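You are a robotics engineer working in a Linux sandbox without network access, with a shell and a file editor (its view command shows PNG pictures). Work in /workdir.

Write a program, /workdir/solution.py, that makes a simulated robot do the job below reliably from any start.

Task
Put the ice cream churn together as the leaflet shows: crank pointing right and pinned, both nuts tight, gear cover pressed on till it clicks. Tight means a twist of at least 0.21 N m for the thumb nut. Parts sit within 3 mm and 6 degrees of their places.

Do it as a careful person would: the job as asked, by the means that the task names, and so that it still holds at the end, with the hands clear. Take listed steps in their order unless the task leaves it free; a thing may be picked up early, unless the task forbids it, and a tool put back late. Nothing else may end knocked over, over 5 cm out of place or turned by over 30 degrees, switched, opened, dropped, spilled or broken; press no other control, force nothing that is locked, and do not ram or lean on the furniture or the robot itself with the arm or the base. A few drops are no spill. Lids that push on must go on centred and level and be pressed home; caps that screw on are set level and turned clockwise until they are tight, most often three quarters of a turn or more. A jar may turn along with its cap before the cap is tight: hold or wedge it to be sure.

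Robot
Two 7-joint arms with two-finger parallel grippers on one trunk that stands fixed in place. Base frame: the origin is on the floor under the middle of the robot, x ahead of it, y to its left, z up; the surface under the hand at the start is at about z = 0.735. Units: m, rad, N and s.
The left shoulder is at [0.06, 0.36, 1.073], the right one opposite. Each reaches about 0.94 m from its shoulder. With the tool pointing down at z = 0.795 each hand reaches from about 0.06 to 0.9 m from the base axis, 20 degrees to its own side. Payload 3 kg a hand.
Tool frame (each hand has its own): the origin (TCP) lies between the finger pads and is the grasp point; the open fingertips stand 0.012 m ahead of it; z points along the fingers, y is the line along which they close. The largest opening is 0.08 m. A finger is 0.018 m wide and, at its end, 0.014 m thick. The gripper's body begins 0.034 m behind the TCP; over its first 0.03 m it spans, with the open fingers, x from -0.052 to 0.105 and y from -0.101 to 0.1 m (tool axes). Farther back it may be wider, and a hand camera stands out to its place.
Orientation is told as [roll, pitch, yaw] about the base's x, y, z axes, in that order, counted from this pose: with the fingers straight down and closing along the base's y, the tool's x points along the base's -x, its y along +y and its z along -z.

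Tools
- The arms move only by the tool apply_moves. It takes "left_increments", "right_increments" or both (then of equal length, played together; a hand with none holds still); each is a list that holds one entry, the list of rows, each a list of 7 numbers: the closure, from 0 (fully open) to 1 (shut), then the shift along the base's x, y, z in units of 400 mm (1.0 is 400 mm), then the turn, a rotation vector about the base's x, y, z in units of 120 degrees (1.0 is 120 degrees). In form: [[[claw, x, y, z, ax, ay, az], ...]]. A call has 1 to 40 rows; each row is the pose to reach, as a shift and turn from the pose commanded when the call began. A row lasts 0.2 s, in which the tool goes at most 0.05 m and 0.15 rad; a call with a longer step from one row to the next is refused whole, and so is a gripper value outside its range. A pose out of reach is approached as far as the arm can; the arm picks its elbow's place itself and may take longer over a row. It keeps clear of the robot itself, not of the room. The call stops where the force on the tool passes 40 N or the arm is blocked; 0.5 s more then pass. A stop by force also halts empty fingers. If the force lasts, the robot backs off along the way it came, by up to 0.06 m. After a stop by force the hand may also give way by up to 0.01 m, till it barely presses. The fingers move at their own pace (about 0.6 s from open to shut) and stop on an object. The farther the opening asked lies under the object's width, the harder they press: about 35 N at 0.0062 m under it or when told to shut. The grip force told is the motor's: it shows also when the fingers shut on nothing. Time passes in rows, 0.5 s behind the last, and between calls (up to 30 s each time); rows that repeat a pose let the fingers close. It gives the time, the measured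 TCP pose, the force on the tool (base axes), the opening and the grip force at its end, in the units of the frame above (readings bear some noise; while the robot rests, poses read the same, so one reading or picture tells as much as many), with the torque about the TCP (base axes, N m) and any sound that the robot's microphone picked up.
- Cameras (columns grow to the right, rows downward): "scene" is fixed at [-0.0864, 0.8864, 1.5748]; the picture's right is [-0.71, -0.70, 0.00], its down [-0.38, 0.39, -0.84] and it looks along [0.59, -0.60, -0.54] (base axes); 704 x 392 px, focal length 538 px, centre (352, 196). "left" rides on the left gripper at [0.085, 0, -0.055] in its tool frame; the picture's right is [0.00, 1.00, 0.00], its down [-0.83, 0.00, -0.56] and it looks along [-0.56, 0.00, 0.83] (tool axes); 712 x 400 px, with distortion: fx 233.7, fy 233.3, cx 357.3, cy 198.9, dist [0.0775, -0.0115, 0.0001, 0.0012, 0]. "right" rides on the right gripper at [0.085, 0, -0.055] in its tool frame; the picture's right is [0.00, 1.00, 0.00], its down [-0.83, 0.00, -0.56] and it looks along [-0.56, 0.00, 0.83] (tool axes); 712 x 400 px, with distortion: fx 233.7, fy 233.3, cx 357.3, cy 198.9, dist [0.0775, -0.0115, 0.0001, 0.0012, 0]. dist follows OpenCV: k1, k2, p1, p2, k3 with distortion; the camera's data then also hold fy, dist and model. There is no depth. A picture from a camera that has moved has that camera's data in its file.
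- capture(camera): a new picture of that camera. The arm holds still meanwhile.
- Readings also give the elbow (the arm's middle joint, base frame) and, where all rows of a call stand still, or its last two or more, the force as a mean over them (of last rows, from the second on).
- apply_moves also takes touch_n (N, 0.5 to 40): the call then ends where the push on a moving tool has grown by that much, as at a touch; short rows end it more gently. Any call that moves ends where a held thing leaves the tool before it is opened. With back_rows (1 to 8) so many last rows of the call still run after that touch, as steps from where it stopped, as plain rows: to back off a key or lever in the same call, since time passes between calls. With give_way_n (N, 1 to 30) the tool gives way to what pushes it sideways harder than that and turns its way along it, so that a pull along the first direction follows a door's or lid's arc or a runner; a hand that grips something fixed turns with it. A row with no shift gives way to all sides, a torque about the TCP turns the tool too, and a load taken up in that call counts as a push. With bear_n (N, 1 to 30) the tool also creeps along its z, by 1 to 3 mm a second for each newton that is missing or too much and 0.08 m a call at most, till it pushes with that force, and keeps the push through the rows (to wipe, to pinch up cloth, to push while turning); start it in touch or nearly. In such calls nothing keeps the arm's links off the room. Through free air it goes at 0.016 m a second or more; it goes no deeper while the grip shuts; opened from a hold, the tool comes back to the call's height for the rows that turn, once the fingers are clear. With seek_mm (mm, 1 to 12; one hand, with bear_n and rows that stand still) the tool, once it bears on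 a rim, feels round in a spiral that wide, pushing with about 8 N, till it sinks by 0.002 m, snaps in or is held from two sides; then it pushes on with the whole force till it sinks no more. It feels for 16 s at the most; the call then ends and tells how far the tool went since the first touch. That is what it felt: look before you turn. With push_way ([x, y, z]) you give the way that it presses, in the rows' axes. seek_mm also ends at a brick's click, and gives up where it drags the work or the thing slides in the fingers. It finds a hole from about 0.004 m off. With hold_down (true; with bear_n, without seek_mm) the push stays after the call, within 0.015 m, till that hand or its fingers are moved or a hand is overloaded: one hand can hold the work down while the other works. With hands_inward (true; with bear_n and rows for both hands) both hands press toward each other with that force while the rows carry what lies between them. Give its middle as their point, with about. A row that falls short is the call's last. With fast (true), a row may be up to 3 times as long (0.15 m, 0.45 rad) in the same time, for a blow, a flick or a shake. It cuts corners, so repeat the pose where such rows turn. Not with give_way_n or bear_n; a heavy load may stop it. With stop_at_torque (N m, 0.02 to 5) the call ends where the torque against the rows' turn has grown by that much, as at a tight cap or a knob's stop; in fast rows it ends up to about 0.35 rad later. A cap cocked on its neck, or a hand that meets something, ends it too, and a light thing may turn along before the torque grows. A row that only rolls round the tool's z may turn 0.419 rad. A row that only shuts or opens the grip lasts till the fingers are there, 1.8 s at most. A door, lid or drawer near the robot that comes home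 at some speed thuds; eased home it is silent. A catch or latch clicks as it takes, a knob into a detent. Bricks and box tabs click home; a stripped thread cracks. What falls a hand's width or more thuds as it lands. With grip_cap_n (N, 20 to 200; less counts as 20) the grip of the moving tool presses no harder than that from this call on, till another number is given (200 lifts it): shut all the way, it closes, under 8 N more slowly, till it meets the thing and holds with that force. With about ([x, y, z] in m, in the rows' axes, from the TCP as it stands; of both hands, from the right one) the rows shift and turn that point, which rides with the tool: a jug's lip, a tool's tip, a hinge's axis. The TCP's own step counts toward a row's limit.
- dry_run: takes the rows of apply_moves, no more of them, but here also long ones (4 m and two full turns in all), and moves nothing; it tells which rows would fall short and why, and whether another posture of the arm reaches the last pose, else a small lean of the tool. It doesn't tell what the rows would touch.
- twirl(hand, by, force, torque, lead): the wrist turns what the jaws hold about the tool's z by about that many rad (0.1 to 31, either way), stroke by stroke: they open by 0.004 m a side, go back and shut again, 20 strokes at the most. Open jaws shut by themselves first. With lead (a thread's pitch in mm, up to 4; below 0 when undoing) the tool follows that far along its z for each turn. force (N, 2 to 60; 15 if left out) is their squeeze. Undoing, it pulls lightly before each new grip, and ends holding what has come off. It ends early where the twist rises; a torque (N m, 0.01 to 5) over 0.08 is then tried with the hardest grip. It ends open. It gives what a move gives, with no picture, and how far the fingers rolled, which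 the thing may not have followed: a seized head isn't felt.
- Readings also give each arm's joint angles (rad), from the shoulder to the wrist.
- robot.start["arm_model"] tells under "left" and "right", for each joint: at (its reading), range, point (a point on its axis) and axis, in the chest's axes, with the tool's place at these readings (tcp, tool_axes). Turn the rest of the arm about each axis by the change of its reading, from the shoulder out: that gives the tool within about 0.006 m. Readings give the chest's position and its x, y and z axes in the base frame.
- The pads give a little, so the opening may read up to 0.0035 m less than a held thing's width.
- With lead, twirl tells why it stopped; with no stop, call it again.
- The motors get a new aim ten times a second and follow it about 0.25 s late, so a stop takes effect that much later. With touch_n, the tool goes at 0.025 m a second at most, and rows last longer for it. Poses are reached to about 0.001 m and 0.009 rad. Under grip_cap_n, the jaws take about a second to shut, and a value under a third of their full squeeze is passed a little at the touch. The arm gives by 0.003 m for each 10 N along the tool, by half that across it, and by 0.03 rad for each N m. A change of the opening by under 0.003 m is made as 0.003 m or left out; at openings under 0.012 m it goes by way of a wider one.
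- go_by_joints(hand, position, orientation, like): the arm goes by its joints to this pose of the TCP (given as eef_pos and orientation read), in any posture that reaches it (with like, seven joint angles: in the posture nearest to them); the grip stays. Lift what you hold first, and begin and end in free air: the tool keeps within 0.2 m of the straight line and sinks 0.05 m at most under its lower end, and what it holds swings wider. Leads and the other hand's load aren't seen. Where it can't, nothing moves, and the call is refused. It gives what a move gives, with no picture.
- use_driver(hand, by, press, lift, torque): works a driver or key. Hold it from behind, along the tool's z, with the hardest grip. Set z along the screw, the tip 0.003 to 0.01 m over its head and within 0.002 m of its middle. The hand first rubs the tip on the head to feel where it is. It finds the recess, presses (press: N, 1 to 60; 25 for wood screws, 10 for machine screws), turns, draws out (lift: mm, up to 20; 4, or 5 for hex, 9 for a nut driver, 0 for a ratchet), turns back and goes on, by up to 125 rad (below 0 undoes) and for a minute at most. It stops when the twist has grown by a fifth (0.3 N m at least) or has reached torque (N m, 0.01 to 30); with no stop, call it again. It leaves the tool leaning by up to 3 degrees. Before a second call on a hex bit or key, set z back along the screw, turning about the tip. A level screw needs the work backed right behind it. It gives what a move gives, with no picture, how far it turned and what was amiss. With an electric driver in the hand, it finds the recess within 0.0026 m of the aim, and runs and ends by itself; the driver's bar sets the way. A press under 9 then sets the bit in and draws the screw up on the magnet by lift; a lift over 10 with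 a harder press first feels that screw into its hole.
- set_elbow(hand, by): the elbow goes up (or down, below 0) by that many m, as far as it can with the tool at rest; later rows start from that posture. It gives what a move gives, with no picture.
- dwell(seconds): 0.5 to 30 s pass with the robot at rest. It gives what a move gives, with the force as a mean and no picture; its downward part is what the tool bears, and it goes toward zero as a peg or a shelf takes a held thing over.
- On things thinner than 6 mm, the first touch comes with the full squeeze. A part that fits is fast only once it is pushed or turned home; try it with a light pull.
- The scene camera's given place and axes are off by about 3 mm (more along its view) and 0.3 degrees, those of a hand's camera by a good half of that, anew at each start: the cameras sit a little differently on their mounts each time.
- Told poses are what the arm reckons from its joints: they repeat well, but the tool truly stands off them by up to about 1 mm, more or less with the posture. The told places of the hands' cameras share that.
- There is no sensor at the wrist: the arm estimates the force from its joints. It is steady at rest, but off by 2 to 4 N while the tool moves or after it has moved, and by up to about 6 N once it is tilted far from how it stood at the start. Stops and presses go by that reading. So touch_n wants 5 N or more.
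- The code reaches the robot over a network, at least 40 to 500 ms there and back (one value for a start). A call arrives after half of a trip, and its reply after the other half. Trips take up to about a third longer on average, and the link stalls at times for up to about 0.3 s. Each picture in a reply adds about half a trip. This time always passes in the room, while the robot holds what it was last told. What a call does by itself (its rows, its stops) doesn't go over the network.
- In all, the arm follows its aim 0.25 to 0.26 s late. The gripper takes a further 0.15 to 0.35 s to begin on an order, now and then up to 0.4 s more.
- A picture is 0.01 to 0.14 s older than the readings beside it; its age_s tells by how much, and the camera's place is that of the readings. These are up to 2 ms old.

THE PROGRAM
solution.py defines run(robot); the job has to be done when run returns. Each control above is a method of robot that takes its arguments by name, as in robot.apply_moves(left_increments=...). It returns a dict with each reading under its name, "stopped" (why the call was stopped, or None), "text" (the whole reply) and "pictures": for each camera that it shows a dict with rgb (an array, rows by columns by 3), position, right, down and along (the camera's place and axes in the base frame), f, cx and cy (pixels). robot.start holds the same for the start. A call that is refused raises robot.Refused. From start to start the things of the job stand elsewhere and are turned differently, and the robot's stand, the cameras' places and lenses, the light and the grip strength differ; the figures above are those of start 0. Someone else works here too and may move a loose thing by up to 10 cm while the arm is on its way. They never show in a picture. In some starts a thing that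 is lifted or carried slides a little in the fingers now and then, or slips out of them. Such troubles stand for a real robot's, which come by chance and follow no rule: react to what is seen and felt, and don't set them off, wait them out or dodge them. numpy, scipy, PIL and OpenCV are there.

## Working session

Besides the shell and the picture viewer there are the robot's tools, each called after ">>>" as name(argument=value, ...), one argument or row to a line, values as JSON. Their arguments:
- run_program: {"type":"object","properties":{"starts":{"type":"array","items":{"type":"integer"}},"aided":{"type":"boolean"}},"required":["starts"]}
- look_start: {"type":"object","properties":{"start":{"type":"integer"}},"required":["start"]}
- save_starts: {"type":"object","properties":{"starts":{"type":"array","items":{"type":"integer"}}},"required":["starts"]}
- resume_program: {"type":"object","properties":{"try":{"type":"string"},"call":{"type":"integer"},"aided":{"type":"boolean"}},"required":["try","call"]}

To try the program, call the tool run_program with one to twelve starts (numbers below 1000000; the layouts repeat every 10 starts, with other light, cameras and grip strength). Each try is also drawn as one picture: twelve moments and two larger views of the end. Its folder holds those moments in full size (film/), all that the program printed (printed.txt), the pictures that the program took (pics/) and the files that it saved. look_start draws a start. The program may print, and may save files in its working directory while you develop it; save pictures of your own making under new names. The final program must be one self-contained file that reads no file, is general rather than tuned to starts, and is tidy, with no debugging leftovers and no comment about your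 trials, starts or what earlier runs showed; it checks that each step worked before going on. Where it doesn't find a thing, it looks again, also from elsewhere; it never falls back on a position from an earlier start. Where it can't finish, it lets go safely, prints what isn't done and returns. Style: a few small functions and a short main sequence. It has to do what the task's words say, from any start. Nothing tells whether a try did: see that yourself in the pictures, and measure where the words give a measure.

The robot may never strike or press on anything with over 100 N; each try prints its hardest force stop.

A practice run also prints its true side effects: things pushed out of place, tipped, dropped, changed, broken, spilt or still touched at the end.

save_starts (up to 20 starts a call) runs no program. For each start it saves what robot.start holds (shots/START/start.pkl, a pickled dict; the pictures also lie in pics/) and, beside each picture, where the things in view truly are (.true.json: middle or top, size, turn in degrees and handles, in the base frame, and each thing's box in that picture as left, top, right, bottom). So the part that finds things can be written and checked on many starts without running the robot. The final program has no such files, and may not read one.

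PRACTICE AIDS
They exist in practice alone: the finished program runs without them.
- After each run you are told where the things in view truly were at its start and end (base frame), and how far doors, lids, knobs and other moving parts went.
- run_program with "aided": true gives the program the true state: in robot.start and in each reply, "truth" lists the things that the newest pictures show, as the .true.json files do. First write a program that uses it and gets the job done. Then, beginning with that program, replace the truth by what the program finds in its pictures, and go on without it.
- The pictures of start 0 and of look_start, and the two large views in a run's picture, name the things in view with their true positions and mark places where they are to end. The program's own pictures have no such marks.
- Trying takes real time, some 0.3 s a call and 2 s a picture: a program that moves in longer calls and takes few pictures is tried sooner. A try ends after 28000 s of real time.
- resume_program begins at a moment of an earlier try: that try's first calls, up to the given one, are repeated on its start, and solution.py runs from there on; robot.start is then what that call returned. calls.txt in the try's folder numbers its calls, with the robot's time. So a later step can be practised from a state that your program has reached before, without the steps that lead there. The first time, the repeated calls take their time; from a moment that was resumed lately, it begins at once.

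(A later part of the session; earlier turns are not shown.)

```bash
cd /workdir && cat src/a_geom.py; cat dev/aid.py
```

```text
"""Puts the ice cream churn together in the order of its leaflet. Units: mm, degrees and N."""
from contextlib import suppress
from dataclasses import dataclass
from functools import cache, cached_property
from itertools import product
from operator import itemgetter

import cv2
import numpy as np
from scipy.ndimage import gaussian_filter1d
from scipy.spatial import cKDTree
from scipy.spatial.transform import Rotation

TABLE, NEAR, FAR, RIGHT, LEFT = 735.0, 515, 1100, -550, 700  # the table's height, and the part of it that is searched
UP = np.array([0.0, 0.0, 1.0])
RANDOM = np.random.default_rng(0)


# ---------------------------------------------------------------- geometry

def pose(x=0.0, y=0.0, z=0.0, yaw=0.0, pitch=0.0, roll=0.0):
    T = np.eye(4)
    T[:3, :3] = Rotation.from_euler('xyz', [roll, pitch, yaw], degrees=True).as_matrix()
    T[:3, 3] = x, y, z
    return T


def inv(T):
    return np.linalg.inv(T)


def moved(T, points):
    return np.asarray(points, float) @ T[:3, :3].T + T[:3, 3]


def unit(v):
    return v / (np.linalg.norm(v, axis=-1, keepdims=True) + 1e-12)


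def wrap(angle, period=360):
    return (angle + period / 2) % period - period / 2


def yaw_of(T):
    return np.degrees(np.arctan2(-T[..., 0, 1], T[..., 1, 1]))


def lean_of(T):
    return np.degrees(np.arccos(T[..., 2, 2].clip(-1, 1)))


def apart(A, B):
    """The distance and the angle between two poses."""
    return np.linalg.norm(A[:3, 3] - B[:3, 3]), np.degrees(Rotation.from_matrix(A[:3, :3].T @ B[:3, :3]).magnitude())


def line(a, b, step):
    """Points on a segment, each with its direction."""
    a, b = np.array(a, float), np.array(b, float)
    n = max(1, round(np.linalg.norm(b - a) / step))
    return np.c_[a + np.outer((np.arange(n) + 0.5) / n, b - a), np.tile(unit(b - a), (n, 1))]


class Box:
    def __init__(self, colour, x, y, z, at=pose()):
        self.colour, self.at = colour, at
        self.low, self.high = np.array([x, y, z], float).T

    def distance(self, p):
        return np.maximum(self.low - p, p - self.high).max(axis=-1)

    def edges(self, step, eye):
        corners = [np.where([i & 1, i & 2, i & 4], self.high, self.low) for i in range(8)]
        return [line(corners[i], corners[i | bit], step) for i in range(8) for bit in (1, 2, 4) if not i & bit]


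class Tube:
    """A tube round z, or its sector within `arc` degrees of x. Two outer radii make it a cone."""

    def __init__(self, colour, inner, outer, z, at=pose(), arc=180):
        self.colour, self.at, self.arc, self.z = colour, at, np.radians(arc), z
        self.inner, self.outer = inner, np.ones(2) * outer
        self.slope = (self.outer[1] - self.outer[0]) / (z[1] - z[0])
        r = self.outer.max()
        self.low, self.high = np.array([-r, -r, z[0]]), np.array([r, r, z[1]])

    def distance(self, p):
        r, up = np.hypot(p[..., 0], p[..., 1]), p[..., 2] - self.z[0]
        d = np.maximum((r - self.outer[0] - self.slope * up) / np.hypot(1, self.slope),
                       np.maximum(-up, p[..., 2] - self.z[1]))
        if self.inner:
            d = np.maximum(d, self.inner - r)
        if self.arc < np.pi:
            d = np.maximum(d, np.abs(p[..., 1]) * np.cos(self.arc) - p[..., 0] * np.sin(self.arc))
        return d

    def edges(self, step, eye):
        def at(r, a, z):
            return np.stack([r * np.cos(a), r * np.sin(a), z + 0 * a], -1)
        found, ends = [], [-self.arc, self.arc] if self.arc < np.pi else []
        for radii in [self.outer, [self.inner] * 2] if self.inner else [self.outer]:
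            n = max(12, round(2 * self.arc * max(radii) / step))
            a = self.arc * (2 * (np.arange(n) + 0.5) / n - 1)
            found += [np.c_[at(r, a, z), at(1, a + np.pi / 2, 0)] for r, z in zip(radii, self.z)]
            found += [line(at(radii[0], a, self.z[0]), at(radii[1], a, self.z[1]), step) for a in ends]
        found += [line(at(self.inner, a, z), at(r, a, z), step) for a in ends for r, z in zip(self.outer, self.z)]
        grazing = (self.outer[0] + self.slope * (eye[2] - self.z[0])) / (np.hypot(eye[0], eye[1]) + 1e-9)
        for side in (-1, 1) if abs(grazing) < 1 else ():
            a = np.arctan2(eye[1], eye[0]) + side * np.arccos(grazing)
            if np.cos(a) >= np.cos(self.arc):
                outline = line(at(self.outer[0], a, self.z[0]), at(self.outer[1], a, self.z[1]), step)
                found.append(outline * [1, 1, 1, 2, 2, 2])
        return found


class Shape:
    """A union of solids, less those without a colour."""

    def __init__(self, *solids):
        self.solids = [s for s in solids if s.colour]
        self.holes = [s for s in solids if not s.colour]
        corners = np.vstack([moved(s.at, [np.where([i & 1, i & 2, i & 4], s.high, s.low) for i in range(8)])
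                             for s in self.solids])
        self.low, self.high = corners.min(axis=0), corners.max(axis=0)
        self.size = np.linalg.norm(self.high - self.low)
        self.step = np.clip(self.size / 70, 1.2, 3.0)

    @staticmethod
    def distances(solids, p):
        return [s.distance((p - s.at[:3, 3]) @ s.at[:3, :3]) for s in solids]

    def distance(self, p):
        d = np.min(self.distances(self.solids, p), axis=0)
        return np.maximum(d, -np.min(self.distances(self.holes, p), axis=0)) if self.holes else d

    def meets(self, p):
        p = p[((p > self.low - 1) & (p < self.high + 1)).all(axis=1)]
        return len(p) > 0 and self.distance(p).min() < 0.5

    def colours(self, p):
        return np.array([s.colour for s in self.solids])[np.argmin(self.distances(self.solids, p), axis=0)]

    def edges(self, eye):
        """Points and directions of the creases, and of the outlines as seen from `eye`."""
        points, ways = [], []
        for s in self.solids + self.holes:
            e = np.vstack(s.edges(self.step, moved(inv(s.at), eye)))
            points.append(moved(s.at, e[:, :3]))
            ways.append(e[:, 3:] @ s.at[:3, :3].T)
        points, ways = np.vstack(points), np.vstack(ways)
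        outline, ways = np.linalg.norm(ways, axis=1) > 1.5, unit(ways)
        u = unit(np.cross(ways, [0.31, 0.17, 0.93]))
        a = np.arange(16)[:, None, None] * np.pi / 8
        filled = (self.distance(points + 0.6 * (u * np.cos(a) + np.cross(ways, u) * np.sin(a))) < 0).sum(axis=0)
        keep = (filled > 1) & (filled < 15) & (outline | (np.abs(filled - 8) > 1))
        return points[keep], ways[keep]

    def hides(self, points, eye):
        way, t = unit(eye - points), np.full(len(points), 0.7)
        hidden, live = np.zeros(len(points), bool), np.arange(len(points))
        end = np.linalg.norm(eye - points, axis=1)
        for _ in range(45):
            d = self.distance(points[live] + way[live] * t[live, None])
            hidden[live] = d < -0.15
            t[live] += np.maximum(d, 0.8)
            live = live[~hidden[live] & (t[live] < end[live])]
            if not len(live):
                break
        return hidden

    @cache
    def skin(self, step, margin=0.0):
        """Points on the surface, or `margin` off it, and their normals."""
        axes = [np.arange(a - margin - step / 3, b + margin + step, step) for a, b in zip(self.low, self.high)]
        p = np.stack(np.meshgrid(*axes), -1).reshape(-1, 3)
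        p = p[np.abs(self.distance(p) - margin) < 0.7 * step]
        for _ in range(3):
            normal = unit(np.stack([self.distance(p + e) - self.distance(p - e) for e in 0.05 * np.eye(3)], -1))
            p = p - normal * (self.distance(p) - margin)[:, None]
        keep = np.abs(self.distance(p) - margin) < 0.1
        return p[keep], normal[keep]

    @cached_property
    def cloud(self):
        return self.skin(max(1.5, self.size / 200))[0]

    @cached_property
    def middle(self):
        return (self.cloud.min(axis=0) + self.cloud.max(axis=0)) / 2

    def resting(self, pitch, roll):
        """Its pose when it is tipped by these angles and lies on the origin."""
        tip = pose(pitch=pitch, roll=roll)
        points = moved(tip, self.cloud)
        low, high = points.min(axis=0), points.max(axis=0)
        return pose(*-(low + high)[:2] / 2, -low[2]) @ tip


# ---- dev logging (never in the final file)
import pickle, time, traceback, warnings
warnings.filterwarnings('ignore')
np.set_printoptions(precision=1, suppress=True, linewidth=220)
NAMES={'churn tub':'tub','cream can':'can','churn dasher':'dasher','can lid':'lid','freezer pack':'pack','gear frame':'frame','drive gear':'gear','churn crank':'crank','crank pin':'pin','thumb nut':'nut','gear cover':'cover'}
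LOG=open('log.txt','w',buffering=1); LAST={}; G={}
def L(*a): print('#%d'%(G['robot']._n-1+BASE),*a,file=LOG)
BASE=0
def nums(T): return np.r_[T[:3,3],Rotation.from_matrix(T[:3,:3]).as_euler('xyz',degrees=True)[::-1]]
def f(v): return '('+' '.join('%.1f'%x for x in v)+')'
def tilt(T): return np.degrees(np.arccos(np.clip(T[2,2],-1,1)))
def vs(part):
    ts=[t for t in LAST.get('truth',[]) if NAMES.get(t['name'])==part.name]
    if not ts: return ''
    c=part.middle; t=min(ts,key=lambda t:np.linalg.norm(np.array(t['centre'])*1000-c))
    return 'true-est %s yaw %.0f tilt %s/%.0f'%(f(np.array(t['centre'])*1000-c),wrap(t['yaw']+90-yaw_of(part.pose),part.period) if part.period and t['tilt']<30 else 0,t['tilt'],tilt(part.pose))
def hook(cls,name,after=None,before=None):
    old=getattr(cls,name)
    def new(s,*a,**k):
        b=before(s,*a,**k) if before else None
        r=old(s,*a,**k)
        if after: after(s,r,b,*a,**k)
        return r
    setattr(cls,name,new)
def _read(s,r,b,reply):
    G['robot']=s.robot
    x={k:reply[k] for k in reply if k not in ('text','truth','pictures','stopped','t','arm_model','taken') and not k.startswith(('left_','right_','chest','stop')) and 'joints allow' not in k}
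    if x or reply.get('stopped'): L('   ',s.side[0],f(nums(s.pose)),'F',f(reply[s.side+'_ft_force']),'w%.1f'%s.width,(reply.get('stopped') or '').split('): ')[-1].replace('the force on the tool changed by as much as was asked','TOUCH;').split(';')[0][:45],x or '')
hook(Arm,'read',_read)
def look(s):
    r=s.robot.capture(camera=s.side); LAST.clear(); LAST.update(r); a=s.aim; s.locate(r['pictures'][s.side]); d=s.pose[:3,3]-a[:3,3]
    if np.linalg.norm(d)>2.5: L('  OFFSET',f(d))
    v=View(r['pictures'][s.side], s.fix, s.green, [(fingers(round(s.width) - 2), s.pose @ pose(z=-1))])
    G.setdefault('views',[]).append((G['robot']._n-1+BASE,s.side,s.pose,s.fix,s.green,s.width,r.get('truth'),[(p.name,p.pose if p.local is not None else None,p.lost,type(p.base).__name__) for p in G['job'].bench.parts]))
    return v
Arm.look=look
pre=lambda s,p,*a,**k: p.pose if p.local is not None else None
hook(Bench,'find',lambda s,r,b,p,v,near=None:L('find',p.name,'wide' if near is None else 'near','LOST' if p.lost else f(p.middle)+' yaw %.0f tilt %.0f '%(yaw_of(p.pose),tilt(p.pose))+(vs(p) if near is not None or p.name=='tub' else '')) if p.lost or b is not None else 0,pre)
hook(Bench,'measure',lambda s,r,b,p,v,sp:L('  meas',p.name,'q%.2f'%r,'d',f(nums(inv(b)@p.pose)[:4]),vs(p)),pre)
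hook(Bench,'measure_lean',lambda s,r,b,p,v:L('  LEAN',p.name,f(nums(inv(b)@p.pose)),vs(p)) if abs(tilt(b)-tilt(p.pose))+abs(b[2,3]-p.pose[2,3])>0.01 else 0,pre)
hook(Bench,'measure_held',lambda s,r,b,p,v:L('  held',p.name,'q%.2f'%r,'d',f(nums(inv(p.base.pose)@p.pose@inv(b)@p.base.pose)),vs(p)),pre)
hook(Bench,'measure_churn',lambda s,r,b,*a:L('  churn d',f(nums(inv(b)@s.tub.pose)[[0,1,3]]),vs(s.tub).split(' tilt')[0]),lambda s,*a:s.tub.pose)
hook(Bench,'check',lambda s,r,b,v:L('CHECK lost',[p.name for p in s.parts if p.lost]) if r else 0)
hook(Job,'take',lambda s,r,b,p,plan:L('  took w%.1f'%plan.arm.width),lambda s,p,plan:L('take',p.name,plan.arm.side,f(nums(p.pose@plan.grip)),'->',f(nums(plan.end@plan.grip)),'cpu %.0f'%time.process_time()))
hook(Job,'put_down',None,lambda s,p,T:L('PUT DOWN',p.name,f(T[:3,3]),'tilt %.0f'%tilt(T)))
hook(Job,'drag',None,lambda s,p,*a:L('SHOVE',p.name,f(p.middle),'yaw %.0f tilt %.0f'%(yaw_of(p.pose),tilt(p.pose))))
hook(Arm,'move',lambda s,r,b,g,*a,**k:L('  DRAGGED',s.side,f(nums(b)),'->',f(nums(s.pose)),'F',f(s.force)) if 'bear_n' in k else 0,lambda s,*a,**k:s.pose)
hook(Job,'pull',lambda s,r,b,g,c:L('PULLED',f(nums(b)),[(a.side,f(nums(a.pose))) for a in s.arms if a.pose[0,3]>500]),lambda s,g,c:s.bench.tub.pose)
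hook(Arm,'set_jaws',lambda s,r,b,o:L('   pinch w%.1f'%s.width,f(nums(s.pose)),'F',f(s.force),vs(G['job'].bench.dasher)) if o==0 and s.width<9 else 0)
hook(Job,'insert',None,lambda s,p,t:G.update(turn=t))
hook(Job,'release',None,lambda s,p:L('  in',p.name,f(nums(inv(p.target()@G['turn'])@p.pose))))
hook(Bench,'sits_level',lambda s,r,b,p,v:L('  level' if r else 'COCKED','%.1f'%tilt(p.pose),vs(p)))
hook(Arm,'bear',lambda s,r,b,w,n,**k:L('  BEAR',n,'moved',f(s.pose[:3,3]-b[:3,3])) if np.linalg.norm(s.pose[:3,3]-b[:3,3])>1.5 else 0,lambda s,*a,**k:s.pose)
hook(Arm,'untwist',None,lambda s:L('UNTWIST',s.side,f(s.joints)))
def _rec(s):
    m=traceback.format_exc().strip().split('\n')[-1].split('Setback: ')[-1][:110]; L('RECOVER',m); k=(G.get('part'),m); G[k]=G.get(k,0)+1
    if G[k]>=G.get('limit',4): pickle.dump(G.get('views'),open('views.pkl','wb')); raise SystemExit('dev stop: '+m)
hook(Job,'recover',None,_rec)
def save(job,part):
    G['job']=job; B=job.bench; things=B.parts+[B.leaflet,B.holder]; n=G['robot']._n-1+BASE
    tip=lambda p:next((t for t in [(0,0),*p.rests] if p.figure is Figure(p.shape,p.period,*t)),None) if p.figure else None
    pickle.dump((n,B.parts.index(part),[(p.local,p.mounted,p.lost,tip(p),p.tumbled) for p in things],[(a.fix,a.aim,a.opening,a.green,a.bias) for a in job.arms]),open(f'state_{n}.pkl','wb'))
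    pickle.dump(G.get('views'),open('views.pkl','wb'))
def start(job,part): G['part']=part; G['job']=job; L('=====',part.name,'t=%.0f'%max(a.reply['t'] for a in job.arms),'cpu %.0f'%time.process_time())
hook(Job,'achieve',None,start)
hook(Job,'survey',lambda s,r,b:save(s,G['part']),lambda s:save(s,G['part']))
hook(Job,'park',lambda s,r,b:pickle.dump(G.get('views'),open('views.pkl','wb')))
def restore(robot,STATE):
    global BASE
    cal=Arm.calibrate; Arm.calibrate=lambda s,p:0
    class Q: start=dict(robot.start,pictures={'left':0,'right':0}); _n=1
    G['robot']=Q; job=Job(Q); Arm.calibrate=cal; B=job.bench
    BASE,i,ps,ar=pickle.loads(STATE); G['job']=job; G['robot']=robot; BASE+=1-robot._n; G['part']=B.parts[i]
    for p,(T,m,lost,tip,tu) in zip(B.parts+[B.leaflet,B.holder],ps): p.local,p.base,p.lost,p.figure,p.tumbled=T,p.parent if m else None,lost,tip and Figure(p.shape,p.period,*tip),tu
    for a,(fx,aim,o,g,bias) in zip(job.arms,ar): a.robot,a.fix,a.aim,a.pose,a.opening,a.green,a.bias=robot,fx,aim,aim,o,g,bias
    return job,i
def go_on(robot,STATE,last=99):
    job,i=restore(robot,STATE)
    for part in job.bench.parts[i:last]:
        if not job.achieve(part): print('Not done',part.name); break
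    job.park()
def stage_drops(robot,p=0.45,most=None,over_tub=0.0,only=None):
    rng=np.random.default_rng(int(robot.start['pictures']['scene']['rgb'].sum())%100003); old=Job.cruise; count={}
    def cruise(s,arm,goal):
        held=[q for q in s.bench.parts if q.base is arm]
        if held and not count.get(('t',id(s.taken_at),G['robot']._n//8)) and apart(arm.aim,s.taken_at)[0]<30 and count.get(held[0],0)<(most or {}).get(held[0].name,1) and (not only or held[0].name in only) and rng.random()<p:
            q=held[0]; count[q]=count.get(q,0)+1; along=rng.random()<0.55; up=165 if along else rng.uniform(80,165)
            arm.rise(s.taken_at[2,3]+up-arm.aim[2,3],25); path=[arm.aim]
            if along:
                top=pose(z=max(0,arm.aim[2,3]-goal[2,3]))@goal; path=[arm.drawn_in(H) for H in arm.path(top)]
                if rng.random()>=over_tub: path=[H for H in path if np.linalg.norm(H[:2,3]-s.bench.tub.pose[:2,3])>165] or [arm.aim]; k=rng.integers(len(path))
                else: k=max(0,len(path)-1-rng.integers(4))
                if k: arm.go(path[k-1],35)
                path=path[k:k+2]
            arm.opening=min(80,arm.width+10); arm.play(path+[path[-1]]*2); L('STAGED DROP',q.name,f(nums(path[0])),'up %.0f'%up); arm.set_jaws(0)
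            G['limit']=G.get('limit',4); raise Setback('staged %d'%sum(count.values()))
        old(s,arm,goal)
    Job.cruise=cruise
hook(Bench,'find_perched',lambda s,r,b,p,v:L('find PERCHED',p.name,'LOST' if p.lost else f(nums(inv(p.target())@p.pose))+' '+vs(p)))
hook(Bench,'is_seated',lambda s,r,b,p,v:L('find SEATED',p.name,r,vs(p)) if b or not r else 0,lambda s,p,v:p.lost)
def stage_perch(robot,p=0.7,first=None):
    seed=int(robot.start['pictures']['scene']['rgb'].sum())%100003; rng=np.random.default_rng(seed); old=Job.hover; done=set()
    first=rng.choice([1,2,3,4,6,6,7,9,10,11]) if first is None else first
    def hover(s,part,place):
        view=old(s,part,place); i=s.bench.parts.index(part); arm=part.base
        if part not in done and (i==first or i>first and rng.random()<p):
            off=pose(*rng.normal(size=2)*5,0,*rng.normal(size=3)*5); C=pose(*arm.aim[:3,3])
            arm.go(C@off@inv(C)@pose(z=-rng.uniform(0,12))@arm.aim,4)
            arm.opening=min(80,arm.width+10); arm.play([arm.aim]*3); L('STAGED PERCH',part.name,f(nums(off))); arm.set_jaws(0); done.add(part)
            raise Setback('staged %d'%i)
        done.add(part)
        return view
    Job.hover=hover
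```

```bash
cd /workdir && cat src/b_see.py
```

```text
# ---------------------------------------------------------------- pictures

# Red over green, blue over green and green, as logarithms and relative to the table; then their spreads.
COLOURS = {
    'table': ((0.00, 0.00, -0.15), (0.04, 0.04, 0.6)), 'paper': ((0.19, 0.14, 0.2), (0.05, 0.05, 0.3)),
    'cream': ((0.14, 0.10, -0.1), (0.05, 0.05, 0.5)), 'white': ((0.15, 0.19, 0.1), (0.05, 0.05, 0.4)),
    'steel': ((0.14, 0.17, -0.5), (0.06, 0.06, 0.6)), 'black': ((0.16, 0.19, -0.95), (0.06, 0.06, 0.42)),
    'red': ((1.05, 0.10, -0.8), (0.25, 0.12, 0.8)), 'brown': ((0.45, -0.05, -0.7), (0.12, 0.10, 0.6)),
    'wood': ((0.50, -0.32, -0.7), (0.13, 0.17, 0.7)), 'brass': ((0.30, -0.42, -0.2), (0.10, 0.25, 0.6)),
    'blue': ((-0.40, 0.43, -0.3), (0.12, 0.09, 0.7))}


def tints(rgb):
    red, green, blue = np.moveaxis(np.log(rgb + 8), -1, 0)
    return np.stack([red - green, blue - green, green], -1)


class View:
    """A picture with its camera's pose; `fix` corrects the camera's seat on the hand, `green` is the table's tint."""

    def __init__(self, picture, fix=pose(), green=0, screens=()):
        self.image, self.green = picture['rgb'].astype(np.float32), green
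        u, _, vt = np.linalg.svd(np.array([picture['right'], picture['down'], picture['along']]).T)
        told = pose(*1000 * np.array(picture['position']))
        told[:3, :3] = u @ vt
        self.pose, self.screens = told @ fix, list(screens)
        self.eye = self.pose[:3, 3]
        self.focal = np.array([picture['f'], picture.get('fy', picture['f'])])
        self.centre = np.array([picture['cx'], picture['cy']]) - 0.5
        self.dist = picture.get('dist', np.zeros(5))

    def project(self, points):
        q = (points - self.eye) @ self.pose[:3, :3]
        x, y = (np.clip(q[..., i] / np.maximum(q[..., 2], 1), -1.7, 1.7) for i in (0, 1))
        k1, k2, p1, p2, k3 = self.dist
        r2 = x * x + y * y
        gain = 1 + r2 * (k1 + r2 * (k2 + r2 * k3))
        return self.centre + self.focal * np.stack([x * gain + 2 * p1 * x * y + p2 * (r2 + 2 * x * x),
                                                    y * gain + 2 * p2 * x * y + p1 * (r2 + 2 * y * y)], -1)

    def inside(self, uv, margin=4):
        return ((uv > margin) & (uv < np.array(self.image.shape[1::-1]) - 1 - margin)).all(axis=-1)

    def sees(self, points, things):
        """Which of the points are in the picture, and behind none of the (shape, pose) pairs."""
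        seen = self.inside(self.project(points))
        for shape, T in [*self.screens, *things]:
            eye, p = moved(inv(T), self.eye), moved(inv(T), points)
            middle, way = (shape.low + shape.high) / 2, unit(p - eye)
            near = np.linalg.norm(np.cross(middle - eye, way), axis=1) < np.linalg.norm(shape.high - middle)
            if (seen & near).any():
                seen[seen & near] = ~shape.hides(p[seen & near], eye)
        return seen

    def pixels(self, points):
        """Rows and columns; what is outside the picture lands on its border."""
        uv = self.project(points).round().astype(int)
        return uv[..., 1].clip(0, self.image.shape[0] - 1), uv[..., 0].clip(0, self.image.shape[1] - 1)

    @cached_property
    def likeness(self):
        """For each of the colours, how like it each pixel is, from 0 to 1."""
        seen = tints(cv2.GaussianBlur(self.image, (0, 0), 0.7)) - self.green
        glare = self.image > 249
        pale = glare[..., 1] & ~glare[..., 0]  # too green for the camera to show
        seen[pale] += seen[pale, :2].min(axis=1, keepdims=True).clip(0, 0.15) * [-1, -1, 1]
        misfit = np.array([(((seen - mean) / spread) ** 2).sum(axis=-1) for mean, spread in COLOURS.values()])
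        misfit /= 2.8 ** glare.sum(axis=-1)
        likeness = np.exp(0.5 * (misfit.min(axis=0).clip(0, 10) - misfit))
        likeness[1] = cv2.morphologyEx(likeness[1], cv2.MORPH_CLOSE, np.ones((41, 41)))  # paper, with what is printed on it
        return likeness

    def open_pixels(self, things):
        """The pixels that show none of the (shape, pose) pairs."""
        covered = np.ones(self.image.shape[:2], np.uint8)
        covered[1:-1, 1:-1] = 0
        for shape, T in [*self.screens, *things]:
            for solid in shape.solids:
                rim = moved(T @ solid.at, np.vstack(solid.edges(8, UP))[:, :3])
                if ((rim - self.eye) @ self.pose[:3, 2] > 30).any():
                    cv2.fillConvexPoly(covered, cv2.convexHull(self.project(rim).round().astype(np.int32)), 1)
        return cv2.dilate(covered, np.ones((5, 5))) == 0

    def depths(self, things):
        """For each pixel, how far off the nearest of the (shape, pose) pairs is."""
        points = np.vstack([moved(T, shape.cloud) for shape, T in [*self.screens, *things]])
        found = np.full(self.image.shape[:2], 1e4, np.float32)
        np.minimum.at(found, self.pixels(points), np.linalg.norm(points - self.eye, axis=1))
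        found[[0, -1]] = found[:, [0, -1]] = 0
        return cv2.erode(found, np.ones((5, 5)))

    def steps(self, uv, normal, reach):
        """The clearest steps of colour along each normal: their offsets in pixels and weights from 0 to 1."""
        s = np.arange(-reach - 2, reach + 2.1, 0.5)
        along = normal[:, None, ::-1] * [1, -1]
        grids = [(uv[:, None] + s[:, None] * normal[:, None] + t * along).astype(np.float32) for t in (-1.2, 0, 1.2)]
        colour = sum(cv2.remap(self.image, g, None, cv2.INTER_LINEAR, borderMode=cv2.BORDER_REPLICATE) for g in grids) / 3
        slope = 2 * np.linalg.norm(gaussian_filter1d(colour, 1.2, axis=1, order=1), axis=2)
        a, b, c = slope[:, :-2], slope[:, 1:-1], slope[:, 2:]
        contrast = b / (colour[:, 1:-1].mean(axis=2) + 40)
        weight = np.where((b > a) & (b >= c), contrast ** 2 / (contrast ** 2 + 0.06 ** 2), 0)
        offset = s[1:-1] + 0.25 * (a - c) / np.minimum(a - 2 * b + c, -1e-6)
        best = np.argsort(-weight, axis=1)[:, :2 + reach // 2]
        return np.take_along_axis(offset, best, 1).clip(-99, 99), np.take_along_axis(weight, best, 1)


def nudge(change, frame):
    """The motion that shifts along and turns about the axes of `frame`."""
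    step = pose(*change[:3])
    step[:3, :3] = Rotation.from_rotvec(change[3:], degrees=True).as_matrix()
    return frame @ step @ inv(frame)


def measure(view, points, ways, frame, reach):
    """Steps near the projected edges, and how a nudge would move each edge along its normal."""
    uv = view.project(points)
    along = view.project(points + 0.1 * ways) - uv
    normal = unit(along)[:, ::-1] * [1, -1]
    slopes = [((view.project(moved(nudge(e, frame), points)) - uv) * normal).sum(axis=1) / 0.01
              for e in 0.01 * np.eye(6)]
    return (*view.steps(uv, normal, reach), np.stack(slopes, 1))


def match(offset, weight, shift, sigma):
    """For each edge point, the fit of the step that suits a shift best, and its offset."""
    fits = weight * np.exp(-0.5 * ((offset - shift[..., None]) / sigma) ** 2)
    best = fits.argmax(axis=-1)[..., None]
    return np.take_along_axis(fits, best, -1)[..., 0], np.take_along_axis(offset + 0 * fits, best, -1)[..., 0]


def visible_edges(view, things, others, centre, within):
    """The things' edge points within a distance of `centre` that the view shows, and their directions."""
    points, ways = [], []
    for shape, T in things:
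        p, w = shape.edges(moved(inv(T), view.eye))
        points.append(moved(T, p))
        ways.append(w @ T[:3, :3].T)
    points, ways = np.vstack(points), np.vstack(ways)
    keep = np.linalg.norm(points - centre, axis=1) < within
    keep &= np.linalg.norm(np.cross(ways, unit(points - view.eye)), axis=1) > 0.25
    keep[keep] = view.sees(points[keep], [*things, *others])
    return points[keep], ways[keep]


def fit(things, views, frame, spread, others=(), within=999):
    """Fits the edges of (shape, pose) pairs to the views, within `spread` along and about the axes of `frame`.

    Returns the motion that does so, and the share of the edges that the pictures then bear out.
    """
    spread, total, motion, quality = np.array(spread, float), np.zeros(6), pose(), 0.0
    for wide in (True, False):
        placed, found = [(shape, motion @ T) for shape, T in things], []
        for view in views:
            points, ways = visible_edges(view, placed, others, frame[:3, 3], within)
            if len(points) > 5:
                found.append(measure(view, points, ways, frame, 16 if wide else 4))
        if not found:
            return motion, 0.0
        offset, weight, slopes = (np.concatenate(x) for x in zip(*found))
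        slopes, starts = slopes * spread, [np.zeros(6)]
        if wide:
            tries = RANDOM.normal(size=(1200, 6)) * np.linspace(0, 1.3, 1200)[:, None]
            few = slice(None, None, 1 + len(offset) // 250)
            scores = match(offset[few], weight[few], tries @ slopes[few].T, 1.6)[0].sum(axis=1)
            starts = tries[np.argsort(-scores)[:8]] * (spread > 0)
        quality = -1
        for start in starts:
            for sigma in (2, 2, 1.5, 1.5, 1.2, 1, 1, 0.8, 0.8, 0.8) if wide else (1,) * 3 + (0.8,) * 8:
                fits, target = match(offset, weight, slopes @ start, sigma)
                start = np.linalg.solve(slopes.T * fits @ slopes + 4 * np.eye(6), slopes.T * fits @ target - 4 * total)
            if fits.mean() > quality:
                quality, change = fits.mean(), start
        motion, total = nudge(change * spread, frame) @ motion, total + change
    return motion, quality


def colour_numbers(names):
    return np.array([list(COLOURS).index(name.replace('mirror', 'steel')) for name in names])


def climb(tries, score, scale, keep, low=-np.inf, high=np.inf, periods=1e4):
    """Varies the best rows that are unlike each other, ever less; gives so many of them, the best first."""
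    for wobble in (0.25, 0.18, 0.12, 0.08, 0.05, 0.03, 0):
        tries = tries.clip(low, high)
        tries, best = tries[np.argsort(-score(tries))], []
        while len(tries) and len(best) < keep + 100 * wobble:
            best.append(tries[0])
            tries = tries[np.linalg.norm(wrap(tries - tries[0], periods) / scale, axis=1) > 0.5]
        tries = np.vstack([best, *(best + wobble * scale * RANDOM.normal(size=(24, *np.shape(best))))])
    return np.array(best)


def likely_poses(shape, near, views, others):
    """Poses near a given one, at any tilt, in which a shape would cover the most of its colours in the views."""
    skin, normals = shape.skin(max(1.5, shape.size / 200))
    pick, frame = RANDOM.choice(len(skin), 150), near @ pose(*shape.middle)
    colours, depths = colour_numbers(shape.colours(skin[pick])), [view.depths(others) for view in views]

    def score(changes):
        turns, total = Rotation.from_rotvec(-changes[:, 3:], degrees=True).as_matrix() @ near[:3, :3].T, 0
        points, facing = moved(frame, changes[:, None, :3]) + (skin[pick] - shape.middle) @ turns, normals[pick] @ turns
        for view, depth in zip(views, depths):
            pixels, far = view.pixels(points), np.linalg.norm(view.eye - points, axis=-1)
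            areas = (facing * (view.eye - points)).sum(axis=-1).clip(0) / far ** 3 * (far < depth[pixels] + 3)
            total += (areas * (view.likeness[(colours, *pixels)] - 0.5)).sum(axis=1)
        return total

    tries = RANDOM.normal(size=(8000, 6)) * np.repeat([40, 3000 / shape.size], 3) * np.linspace(0.2, 1.2, 8000)[:, None]
    return [nudge(change, frame) @ near for change in climb(tries, score, np.repeat([shape.size / 4, 35], 3), 20)]


def spin(yaws):
    return Rotation.from_rotvec(yaws[:, None] * UP, degrees=True)


@cache
class Figure:
    """A shape as it lies on the table, tipped by two angles: points on it, and a ring of points round it."""
    ways = np.array([pose(yaw=a, pitch=b)[:3, 2] for b in (8, 22, 36, 50, 65) for a in range(0, 360, 30)])

    def __init__(self, shape, period, pitch, roll):
        rng, tip = np.random.default_rng(0), pose(pitch=pitch, roll=roll)
        skin, normals = shape.skin(max(1.5, shape.size / 200))
        self.period, self.rest = period if pitch % 180 == 0 else 360, shape.resting(pitch, roll)
        points, normals, names = moved(self.rest, skin), moved(tip, normals), shape.colours(skin)
        self.radius = np.ptp(points[:, :2], axis=0).max() / 2

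        ring = rng.uniform(points.min(axis=0) - 9, points.max(axis=0) + 9, (20000, 3)) * [1, 1, 0]
        footprint = cKDTree(points[:, :2])
        gap, nearest = footprint.query(ring[:, :2], distance_upper_bound=9)
        keep = np.flatnonzero(np.abs(gap - 4 - self.radius / 60) < 1.2)[:60]
        self.ring, self.outward = ring[keep], unit((ring[keep] - points[nearest[keep]]) * [1, 1, 0])
        beside = [points[i, 2] for i in footprint.query_ball_point(self.ring[:, :2], gap[keep] + 3)]
        self.ring[:, 2], self.rise = [z.min() for z in beside], np.outer([np.ptp(z) for z in beside], UP)

        telling = np.where(names == 'mirror', normals[:, 2] > 0.6, normals[:, 2] > -0.9)
        colours = colour_numbers(names)
        odds = telling * (1 + 2 * normals[:, 2].clip(0)) / np.sqrt(np.bincount(colours, telling)[colours] + 1)
        pick = rng.choice(len(points), 200, p=odds / odds.sum())
        self.points, self.colours, self.main = points[pick], colours[pick], np.bincount(colours, telling).argmax()
        shown = np.array([(normals[pick] @ way).clip(0) * ~shape.hides(skin[pick], 1e3 * way @ tip[:3, :3]) for way in self.ways])
        shown /= 1 + 2 * normals[pick, 2].clip(0)
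        self.shares = shown / (shown.sum(axis=1, keepdims=True) + 0.02 * shown.sum(axis=1).max())

    def at(self, place):
        return pose(*place[:2], TABLE, place[2]) @ self.rest

    def place(self, T):
        T = T @ inv(self.rest)
        return np.array([*T[:2, 3], yaw_of(T)])

    def score(self, places, views, masks):
        """For rows of x, y and yaw: how well the open pixels suit the figure (1 at best), and how many views of it they make."""
        turns, origins = spin(places[:, 2]), np.c_[places[:, :2], np.full(len(places), TABLE)]
        points, ring = (origins[:, None] + p @ turns.inv().as_matrix() for p in (self.points, self.ring))
        sums = np.zeros((4, len(places)))
        for view, mask in zip(views, masks):
            eye = turns.inv().apply(view.eye - origins)
            behind = ((eye[:, None] - self.ring) * self.outward).sum(axis=-1, keepdims=True) < 0
            on, off = view.pixels(points), view.pixels(ring + behind * self.rise)
            shown = self.shares[((eye - self.points.mean(axis=0)) @ self.ways.T).argmax(axis=1)] * mask[on]
            clear = mask[off] / len(self.ring)
            terms = shown * view.likeness[(self.colours, *on)], shown, clear * (view.likeness[0][off] - view.likeness[self.main][off]), clear
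            sums += np.array([t.sum(axis=1) for t in terms]) * (400 / np.linalg.norm(eye, axis=1).clip(400)) ** 2
        alike, shown, bare, clear = sums
        return alike / (shown + 0.2) + 0.5 * (bare / (clear + 0.2) - 1), shown

    def search(self, views, masks, low, high):
        """The likeliest places between two rows of x, y and yaw, the best first."""
        points = self.points[self.colours == self.main]
        spots = np.mgrid[low[0]:high[0]:4, low[1]:high[1]:4, 0:1].reshape(3, -1).T + (TABLE + points[:, 2].mean()) * UP
        seen = [(mask[view.pixels(spots)], view.likeness[self.main][view.pixels(spots)]) for view, mask in zip(views, masks)]
        odds = (sum(shown * alike for shown, alike in seen) / sum((shown for shown, _ in seen), 0.5)) ** 3 + 1e-9
        yaws = RANDOM.uniform(low[2], high[2], 3000)
        tries = RANDOM.choice(spots, 3000, p=odds / odds.sum()) - spin(yaws).apply(RANDOM.choice(points, 3000))
        scale, periods = np.array([self.radius, self.radius, 57]), np.array([1e4, 1e4, self.period or 1])
        return climb(np.c_[tries[:, :2], yaws], lambda rows: self.score(rows, views, masks)[0], scale, 8, low, high, periods)
```

```bash
cd /workdir && for s in 80 81 82; do echo "##### $s"; awk '/===== cover/{p=1} p' runs/053_start$s/log.txt | cut -c1-190 | head -48; done
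```

```text
##### 80
#347 ===== cover t=1060 cpu 147
#347 take cover right (714.3 -256.3 753.0 16.5 -6.0 0.0) -> (722.7 86.7 897.5 33.4 -6.0 0.0) cpu 149
#349   meas cover q0.76 d (-0.6 -1.2 0.0 0.0) true-est (0.0 -0.6 -0.3) yaw 0 tilt 0/0
#352   meas cover q0.60 d (0.0 0.0 0.0 0.0) true-est (0.0 -0.6 -0.3) yaw 0 tilt 0/0
#356   took w44.8
#360   held cover q0.54 d (1.4 0.2 -1.8 0.2 2.6 -0.2) true-est (-0.8 -1.3 1.9) yaw 0 tilt 0/3
#362 STAGED PERCH cover (1.5 6.9 0.0 12.7 9.8 7.8)
#363    pinch w0.0 (720.6 92.1 932.9 44.7 -2.2 11.5) F (0.7 1.7 -0.6) true-est (-2.1 -2.3 1.0) yaw -1 tilt 0/0
#363 RECOVER staged 10
#364    pinch w0.0 (720.6 92.1 932.9 44.7 -2.2 11.5) F (0.7 1.7 -0.6) true-est (-2.1 -2.3 1.0) yaw -1 tilt 0/0
#376 find cover wide LOST
#390 find cover wide LOST
#402 find PERCHED cover (-8.1 73.2 0.8 -9.4 13.8 38.5) true-est (-0.0 -1.6 1.3) yaw 0 tilt 150/41
#402 take cover left (712.5 148.7 894.5 -70.6 22.1 5.9) -> (722.2 87.2 897.4 -26.6 -18.0 0.0) cpu 173
#404   meas cover q0.44 d (0.2 0.2 -0.1 0.0) true-est (-0.2 -1.8 1.3) yaw 0 tilt 150/41
#408   meas cover q0.44 d (-0.0 0.0 -0.0 0.0) true-est (-0.2 -1.9 1.3) yaw 0 tilt 150/41
#412   took w45.5
#416   held cover q0.41 d (0.0 0.1 -0.1 0.0 -0.0 0.0) true-est (-0.6 -0.3 2.2) yaw 0 tilt 166/0
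#416   churn d (1.1 -0.1 -0.3) true-est (-3.2 -1.3 -0.2) yaw -0
#418     l (724.2 86.8 915.8 -26.9 -17.8 -0.3) F (-1.9 0.1 -2.1) w45.5 TOUCH 
#419   BEAR 8 moved (1.5 -0.1 -2.5)
#423   held cover q0.40 d (0.6 -0.1 0.7 -0.0 -0.1 0.0) true-est (-0.9 0.2 1.5) yaw 0 tilt 175/0
#423   churn d (-0.5 0.1 -0.0) true-est (-2.8 -1.3 -0.2) yaw -0
#425     l (723.4 86.9 913.7 -26.9 -17.6 -0.2) F (-1.4 0.9 -1.0) w45.2 TOUCH 
#429   held cover q0.41 d (0.2 -0.1 0.0 -0.0 -0.1 0.0) true-est (-0.3 0.1 1.8) yaw 0 tilt 175/0
#429   churn d (0.6 -0.1 0.0) true-est (-3.3 -1.3 -0.2) yaw -0
#431     l (724.7 87.4 912.8 -24.1 -17.2 -0.1) F (0.5 1.7 -2.6) w45.2 TOUCH 
#435   held cover q0.45 d (0.1 -0.1 -0.0 -0.0 -0.2 0.0) true-est (-1.0 0.1 2.4) yaw 0 tilt 175/0
#435   churn d (-0.5 0.1 -0.0) true-est (-2.9 -1.4 -0.2) yaw -0
#437     l (722.6 87.4 913.0 -29.5 -17.1 0.0) F (-1.5 0.3 -1.0) w45.2 TOUCH 
#441   held cover q0.43 d (0.1 -0.0 -0.0 -0.0 -0.1 0.0) true-est (-1.3 0.6 2.0) yaw 0 tilt 175/0
#441   churn d (-0.2 0.3 -0.0) true-est (-2.6 -1.7 -0.2) yaw -0
#443     l (722.0 88.8 912.7 -26.7 -17.1 -0.1) F (-0.5 1.1 -2.8) w45.2 TOUCH 
#447   held cover q0.43 d (0.1 0.0 -0.1 -0.0 -0.1 0.0) true-est (-1.1 0.4 1.7) yaw 0 tilt 176/0
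#447   churn d (0.1 -0.4 -0.0) true-est (-2.8 -1.3 -0.2) yaw -0
#449     l (722.8 86.1 912.6 -26.7 -16.9 0.0) F (-1.5 0.3 -1.1) w45.2 TOUCH 
#453   held cover q0.42 d (0.0 -0.0 -0.0 -0.0 -0.1 0.0) true-est (-0.8 0.1 1.9) yaw 0 tilt 176/0
#453   churn d (-0.4 0.4 -0.1) true-est (-2.4 -1.7 -0.2) yaw -0
#455     l (724.6 89.8 913.0 -26.6 -16.7 -0.5) F (-1.1 -1.3 -0.2) w45.2 TOUCH 
#459   held cover q0.43 d (0.0 0.0 0.0 -0.0 -0.1 0.0) true-est (-1.3 -0.2 2.4) yaw 0 tilt 176/0
#459   churn d (0.2 -0.2 0.1) true-est (-2.6 -1.5 -0.2) yaw -0
#461     l (724.7 85.6 913.3 -26.6 -17.0 -0.1) F (0.5 0.8 -1.6) w45.2 TOUCH 
#465   held cover q0.42 d (0.0 0.0 -0.0 0.0 -0.1 0.0) true-est (-1.0 0.0 2.1) yaw 0 tilt 175/0
#465   churn d (0.6 -0.1 0.0) true-est (-3.2 -1.4 -0.2) yaw -0
#467     l (721.6 88.9 913.0 -27.0 -16.6 0.1) F (-1.3 -0.6 -1.3) w45.2 TOUCH 
#471   held cover q0.44 d (0.1 -0.0 -0.0 -0.0 -0.1 0.0) true-est (-0.9 0.7 1.8) yaw 0 tilt 176/1
#471   churn d (-0.3 0.0 -0.0) true-est (-2.9 -1.4 -0.2) yaw -0
#473     l (721.4 85.3 913.2 -26.5 -16.7 -0.2) F (-1.0 1.1 -1.9) w45.2 TOUCH 
##### 81
#357 ===== cover t=1070 cpu 123
#357 take cover right (652.5 -284.1 753.0 14.3 -6.0 0.0) -> (725.7 77.3 897.5 41.1 -6.0 0.0) cpu 125
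#359   meas cover q0.80 d (-0.7 -0.4 0.0 0.0) true-est (-0.0 -1.8 -0.3) yaw 0 tilt 0/0
#362   meas cover q0.64 d (0.1 -0.3 0.0 0.0) true-est (-0.1 -1.5 -0.3) yaw 0 tilt 0/0
#366   took w45.2
#370   held cover q0.59 d (1.4 0.1 -1.5 0.1 2.5 -0.1) true-est (-1.0 -1.8 1.2) yaw 0 tilt 0/2
#372 STAGED PERCH cover (-4.1 9.0 0.0 3.5 -1.9 -1.3)
#373    pinch w0.0 (721.9 85.2 936.4 44.3 -6.6 -2.2) F (-0.3 0.2 -0.4) true-est (-0.8 -1.1 1.0) yaw 0 tilt 0/0
#373 RECOVER staged 10
#374    pinch w0.0 (721.9 85.2 936.4 44.3 -6.6 -2.2) F (-0.3 0.0 -0.3) true-est (-0.8 -1.1 1.0) yaw 0 tilt 0/0
#386 find cover wide LOST
#400 find cover wide LOST
#412 find PERCHED cover LOST
#412 RECOVER the cover is nowhere to be seen
#422 find cover wide LOST
#430 UNTWIST left (0.9 -0.7 -0.9 2.5 -0.6 1.2 0.3)
#437 find cover wide LOST
#449 find PERCHED cover (-7.3 71.6 -1.7 14.0 -28.4 18.6) true-est (-0.7 -1.7 2.9) yaw 0 tilt 147/33
#449 take cover left (716.8 142.9 893.1 60.5 -20.4 -8.4) -> (726.5 77.3 897.4 -18.9 12.0 -0.0) cpu 169
#451   meas cover q0.62 d (0.4 0.0 -0.2 0.0) true-est (-1.2 -1.9 2.9) yaw 0 tilt 147/33
#455   meas cover q0.64 d (-0.0 0.0 -0.0 0.0) true-est (-1.2 -1.9 2.9) yaw 0 tilt 147/33
#459   took w45.2
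#463   held cover q0.58 d (0.4 0.0 -0.2 0.0 0.2 0.0) true-est (-0.3 -0.8 4.6) yaw 0 tilt 179/0
#463   churn d (-0.7 0.1 0.0) true-est (-0.2 -0.3 -0.2) yaw 0
#465     l (726.0 77.2 911.5 -18.6 11.4 0.4) F (-0.8 -0.9 0.3) w45.2 TOUCH 
#469   held cover q0.56 d (0.0 0.0 -0.0 0.0 0.1 0.0) true-est (-0.8 -0.7 4.4) yaw 0 tilt 179/1
#469   churn d (-0.1 0.1 -0.0) true-est (-0.1 -0.4 -0.2) yaw 0
#471     l (725.3 77.5 911.1 -18.9 11.5 -0.1) F (-2.3 0.4 0.2) w45.2 TOUCH 
#475   held cover q0.61 d (0.0 -0.0 0.0 0.0 0.0 0.0) true-est (-0.9 0.0 4.6) yaw 0 tilt 179/0
#475   churn d (-0.2 -0.4 0.0) true-est (0.2 0.0 -0.2) yaw 0
#477     l (727.0 77.4 911.5 -16.3 11.3 0.2) F (-2.4 -3.0 1.5) w45.2 TOUCH 
#481   held cover q0.57 d (-0.0 0.0 0.0 0.0 0.0 0.0) true-est (-0.2 0.0 3.9) yaw 0 tilt 180/0
#481   churn d (0.3 0.3 0.0) true-est (-0.2 -0.2 -0.2) yaw 0
#483     l (724.7 77.8 911.4 -21.4 11.5 0.1) F (-1.4 -0.5 1.0) w45.2 TOUCH 
#487   held cover q0.57 d (-0.0 -0.0 0.0 0.0 0.0 0.0) true-est (-0.8 0.0 3.9) yaw 0 tilt 179/1
#487   churn d (0.3 -0.2 -0.0) true-est (-0.5 0.0 -0.2) yaw 0
#489     l (725.6 78.0 911.7 -18.9 11.2 -0.3) F (-0.2 -0.8 0.7) w45.2 TOUCH 
#493   held cover q0.60 d (0.0 -0.0 0.0 0.0 0.0 0.0) true-est (-0.3 -0.2 4.3) yaw 0 tilt 179/0
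#493   churn d (-0.4 0.1 -0.0) true-est (-0.1 -0.1 -0.2) yaw 0
#495     l (726.2 75.9 911.4 -18.8 11.5 0.0) F (-1.5 -0.3 3.0) w45.2 TOUCH 
#499   held cover q0.59 d (-0.0 -0.0 -0.0 0.0 -0.0 -0.0) true-est (-1.2 -0.5 4.3) yaw 0 tilt 179/0
#499   churn d (0.1 -0.0 0.0) true-est (-0.2 -0.1 -0.2) yaw 0
#501     l (727.8 79.5 911.0 -18.8 11.5 0.0) F (-3.3 -0.5 1.4) w45.2 TOUCH 
#505   held cover q0.57 d (-0.0 0.0 0.0 0.0 -0.0 -0.0) true-est (-0.4 -0.7 3.9) yaw 0 tilt 180/0
#505   churn d (-0.1 0.2 -0.0) true-est (-0.1 -0.3 -0.2) yaw 0
#507     l (727.2 75.1 911.3 -18.9 11.4 0.2) F (-2.5 -0.6 0.4) w45.2 TOUCH 
#511   held cover q0.59 d (0.0 -0.0 0.0 0.0 -0.0 -0.0) true-est (-0.2 -0.0 4.2) yaw 0 tilt 179/0
#511   churn d (-0.1 -0.3 -0.0) true-est (0.0 0.0 -0.2) yaw 0
##### 82
#529 ===== cover t=1518 cpu 201
#529 take cover right (640.5 -276.3 753.0 0.7 -6.0 0.0) -> (724.9 84.3 897.5 30.3 -6.0 0.0) cpu 203
#532   meas cover q0.77 d (0.5 -0.9 0.0 0.0) true-est (0.2 -0.6 -0.3) yaw 0 tilt 0/0
#535   meas cover q0.62 d (0.0 -0.1 0.0 0.0) true-est (0.2 -0.6 -0.3) yaw 0 tilt 0/0
#539   took w45.0
#543   held cover q0.58 d (1.5 0.1 -1.5 0.1 1.6 -0.1) true-est (-1.2 -0.8 1.3) yaw 0 tilt 1/2
#545 STAGED PERCH cover (-0.5 7.6 0.0 6.8 -1.6 0.1)
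#546    pinch w0.0 (723.8 92.2 933.2 37.3 -7.8 -0.3) F (1.1 0.2 -1.3) true-est (-1.2 -1.1 1.0) yaw -0 tilt 0/0
#546 RECOVER staged 10
#547    pinch w0.0 (723.8 92.2 933.2 37.3 -7.8 -0.3) F (1.0 0.1 -1.3) true-est (-1.2 -1.1 1.0) yaw -0 tilt 0/0
#559 find cover wide LOST
#567 UNTWIST left (2.2 0.5 -2.4 2.5 0.4 1.1 -0.4)
#574 find cover wide LOST
#586 find PERCHED cover (-6.8 68.4 -3.6 -58.0 0.6 2.7) true-est (-3.6 -3.4 2.8) yaw 0 tilt 148/3
#586 take cover left (717.4 152.2 893.9 -72.7 1.3 2.5) -> (725.2 84.5 897.5 -29.7 0.0 0.0) cpu 225
#588   meas cover q0.40 d (-4.4 -1.3 0.0 -0.0) true-est (-0.1 -6.4 2.8) yaw 0 tilt 148/3
#591   meas cover q0.41 d (-0.9 -0.4 0.0 -0.0) true-est (0.7 -6.9 2.8) yaw 0 tilt 148/3
#595   took w47.1
#599   held cover q0.31 d (-0.2 0.1 -0.3 -0.0 -0.1 -0.0) true-est (5.2 -4.1 3.6) yaw 0 tilt 149/0
#599   churn d (-0.2 0.0 0.2) true-est (-1.0 -1.1 -0.2) yaw -1
#601     l (726.0 83.7 915.8 -28.9 -0.5 0.5) F (1.2 -1.1 -0.2) w47.1 TOUCH 
#602   BEAR 8 moved (0.6 -1.7 -1.7)
#603   BEAR 8 moved (0.6 -1.8 -0.8)
#606   OFFSET (-1.0 1.7 -1.9)
#606   held cover q0.33 d (-0.2 0.2 -0.5 -0.0 0.0 0.0) true-est (5.0 -4.4 3.7) yaw 0 tilt 149/0
#606   churn d (-0.0 -0.1 -0.1) true-est (-1.0 -1.1 -0.2) yaw -1
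#608     l (725.5 83.1 914.9 -29.0 0.1 0.3) F (0.1 -3.0 0.7) w47.1 TOUCH 
#609   BEAR 8 moved (0.8 -0.9 -1.0)
#613   held cover q0.36 d (0.2 0.3 0.3 -0.0 0.0 -0.0) true-est (4.7 -4.3 3.6) yaw 0 tilt 149/0
#613   churn d (0.5 -0.1 -0.0) true-est (-1.5 -1.0 -0.2) yaw -1
#615     l (727.1 83.1 914.3 -26.6 -0.2 -0.2) F (0.9 -2.2 0.3) w47.1 TOUCH 
#616   BEAR 8 moved (0.7 -1.6 -1.2)
#620   held cover q0.34 d (-0.3 0.1 -0.3 -0.0 -0.0 -0.0) true-est (5.3 -4.3 4.5) yaw 0 tilt 149/0
#620   churn d (-0.7 0.2 -0.1) true-est (-0.8 -1.2 -0.2) yaw -1
#622     l (723.6 83.8 914.9 -32.1 -0.6 0.5) F (0.1 -1.3 0.0) w47.1 TOUCH 
#626   held cover q0.34 d (-0.6 0.2 -0.8 -0.0 -0.0 -0.0) true-est (5.7 -5.3 5.1) yaw 0 tilt 150/1
#626   churn d (0.1 -0.0 -0.0) true-est (-0.8 -1.2 -0.2) yaw -1
#628     l (725.6 83.3 914.2 -29.1 -0.4 0.3) F (0.8 -0.7 -0.2) w47.1 TOUCH 
#629   BEAR 8 moved (0.2 -1.8 -1.0)
#632   held cover q0.36 d (0.5 -0.0 0.6 -0.0 0.0 -0.0) true-est (4.8 -4.9 4.5) yaw 0 tilt 149/0
#632   churn d (0.3 0.2 0.1) true-est (-1.1 -1.4 -0.2) yaw -1
#634     l (726.1 81.5 913.5 -29.2 0.1 0.4) F (-0.4 -0.7 0.6) w47.1 TOUCH 
#635   BEAR 8 moved (1.3 -1.8 -1.5)
#639   held cover q0.35 d (-0.5 0.1 -0.6 0.0 -0.1 -0.0) true-est (5.8 -5.0 5.8) yaw 0 tilt 149/1
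#639   churn d (-0.4 -0.2 -0.3) true-est (-0.7 -1.2 -0.2) yaw -0
#641     l (727.9 85.0 914.5 -29.4 0.0 0.4) F (-1.0 -1.7 0.1) w47.1 TOUCH 
#642   BEAR 8 moved (0.8 -1.3 -1.1)
#643   BEAR 8 moved (0.7 -1.7 -0.9)
```

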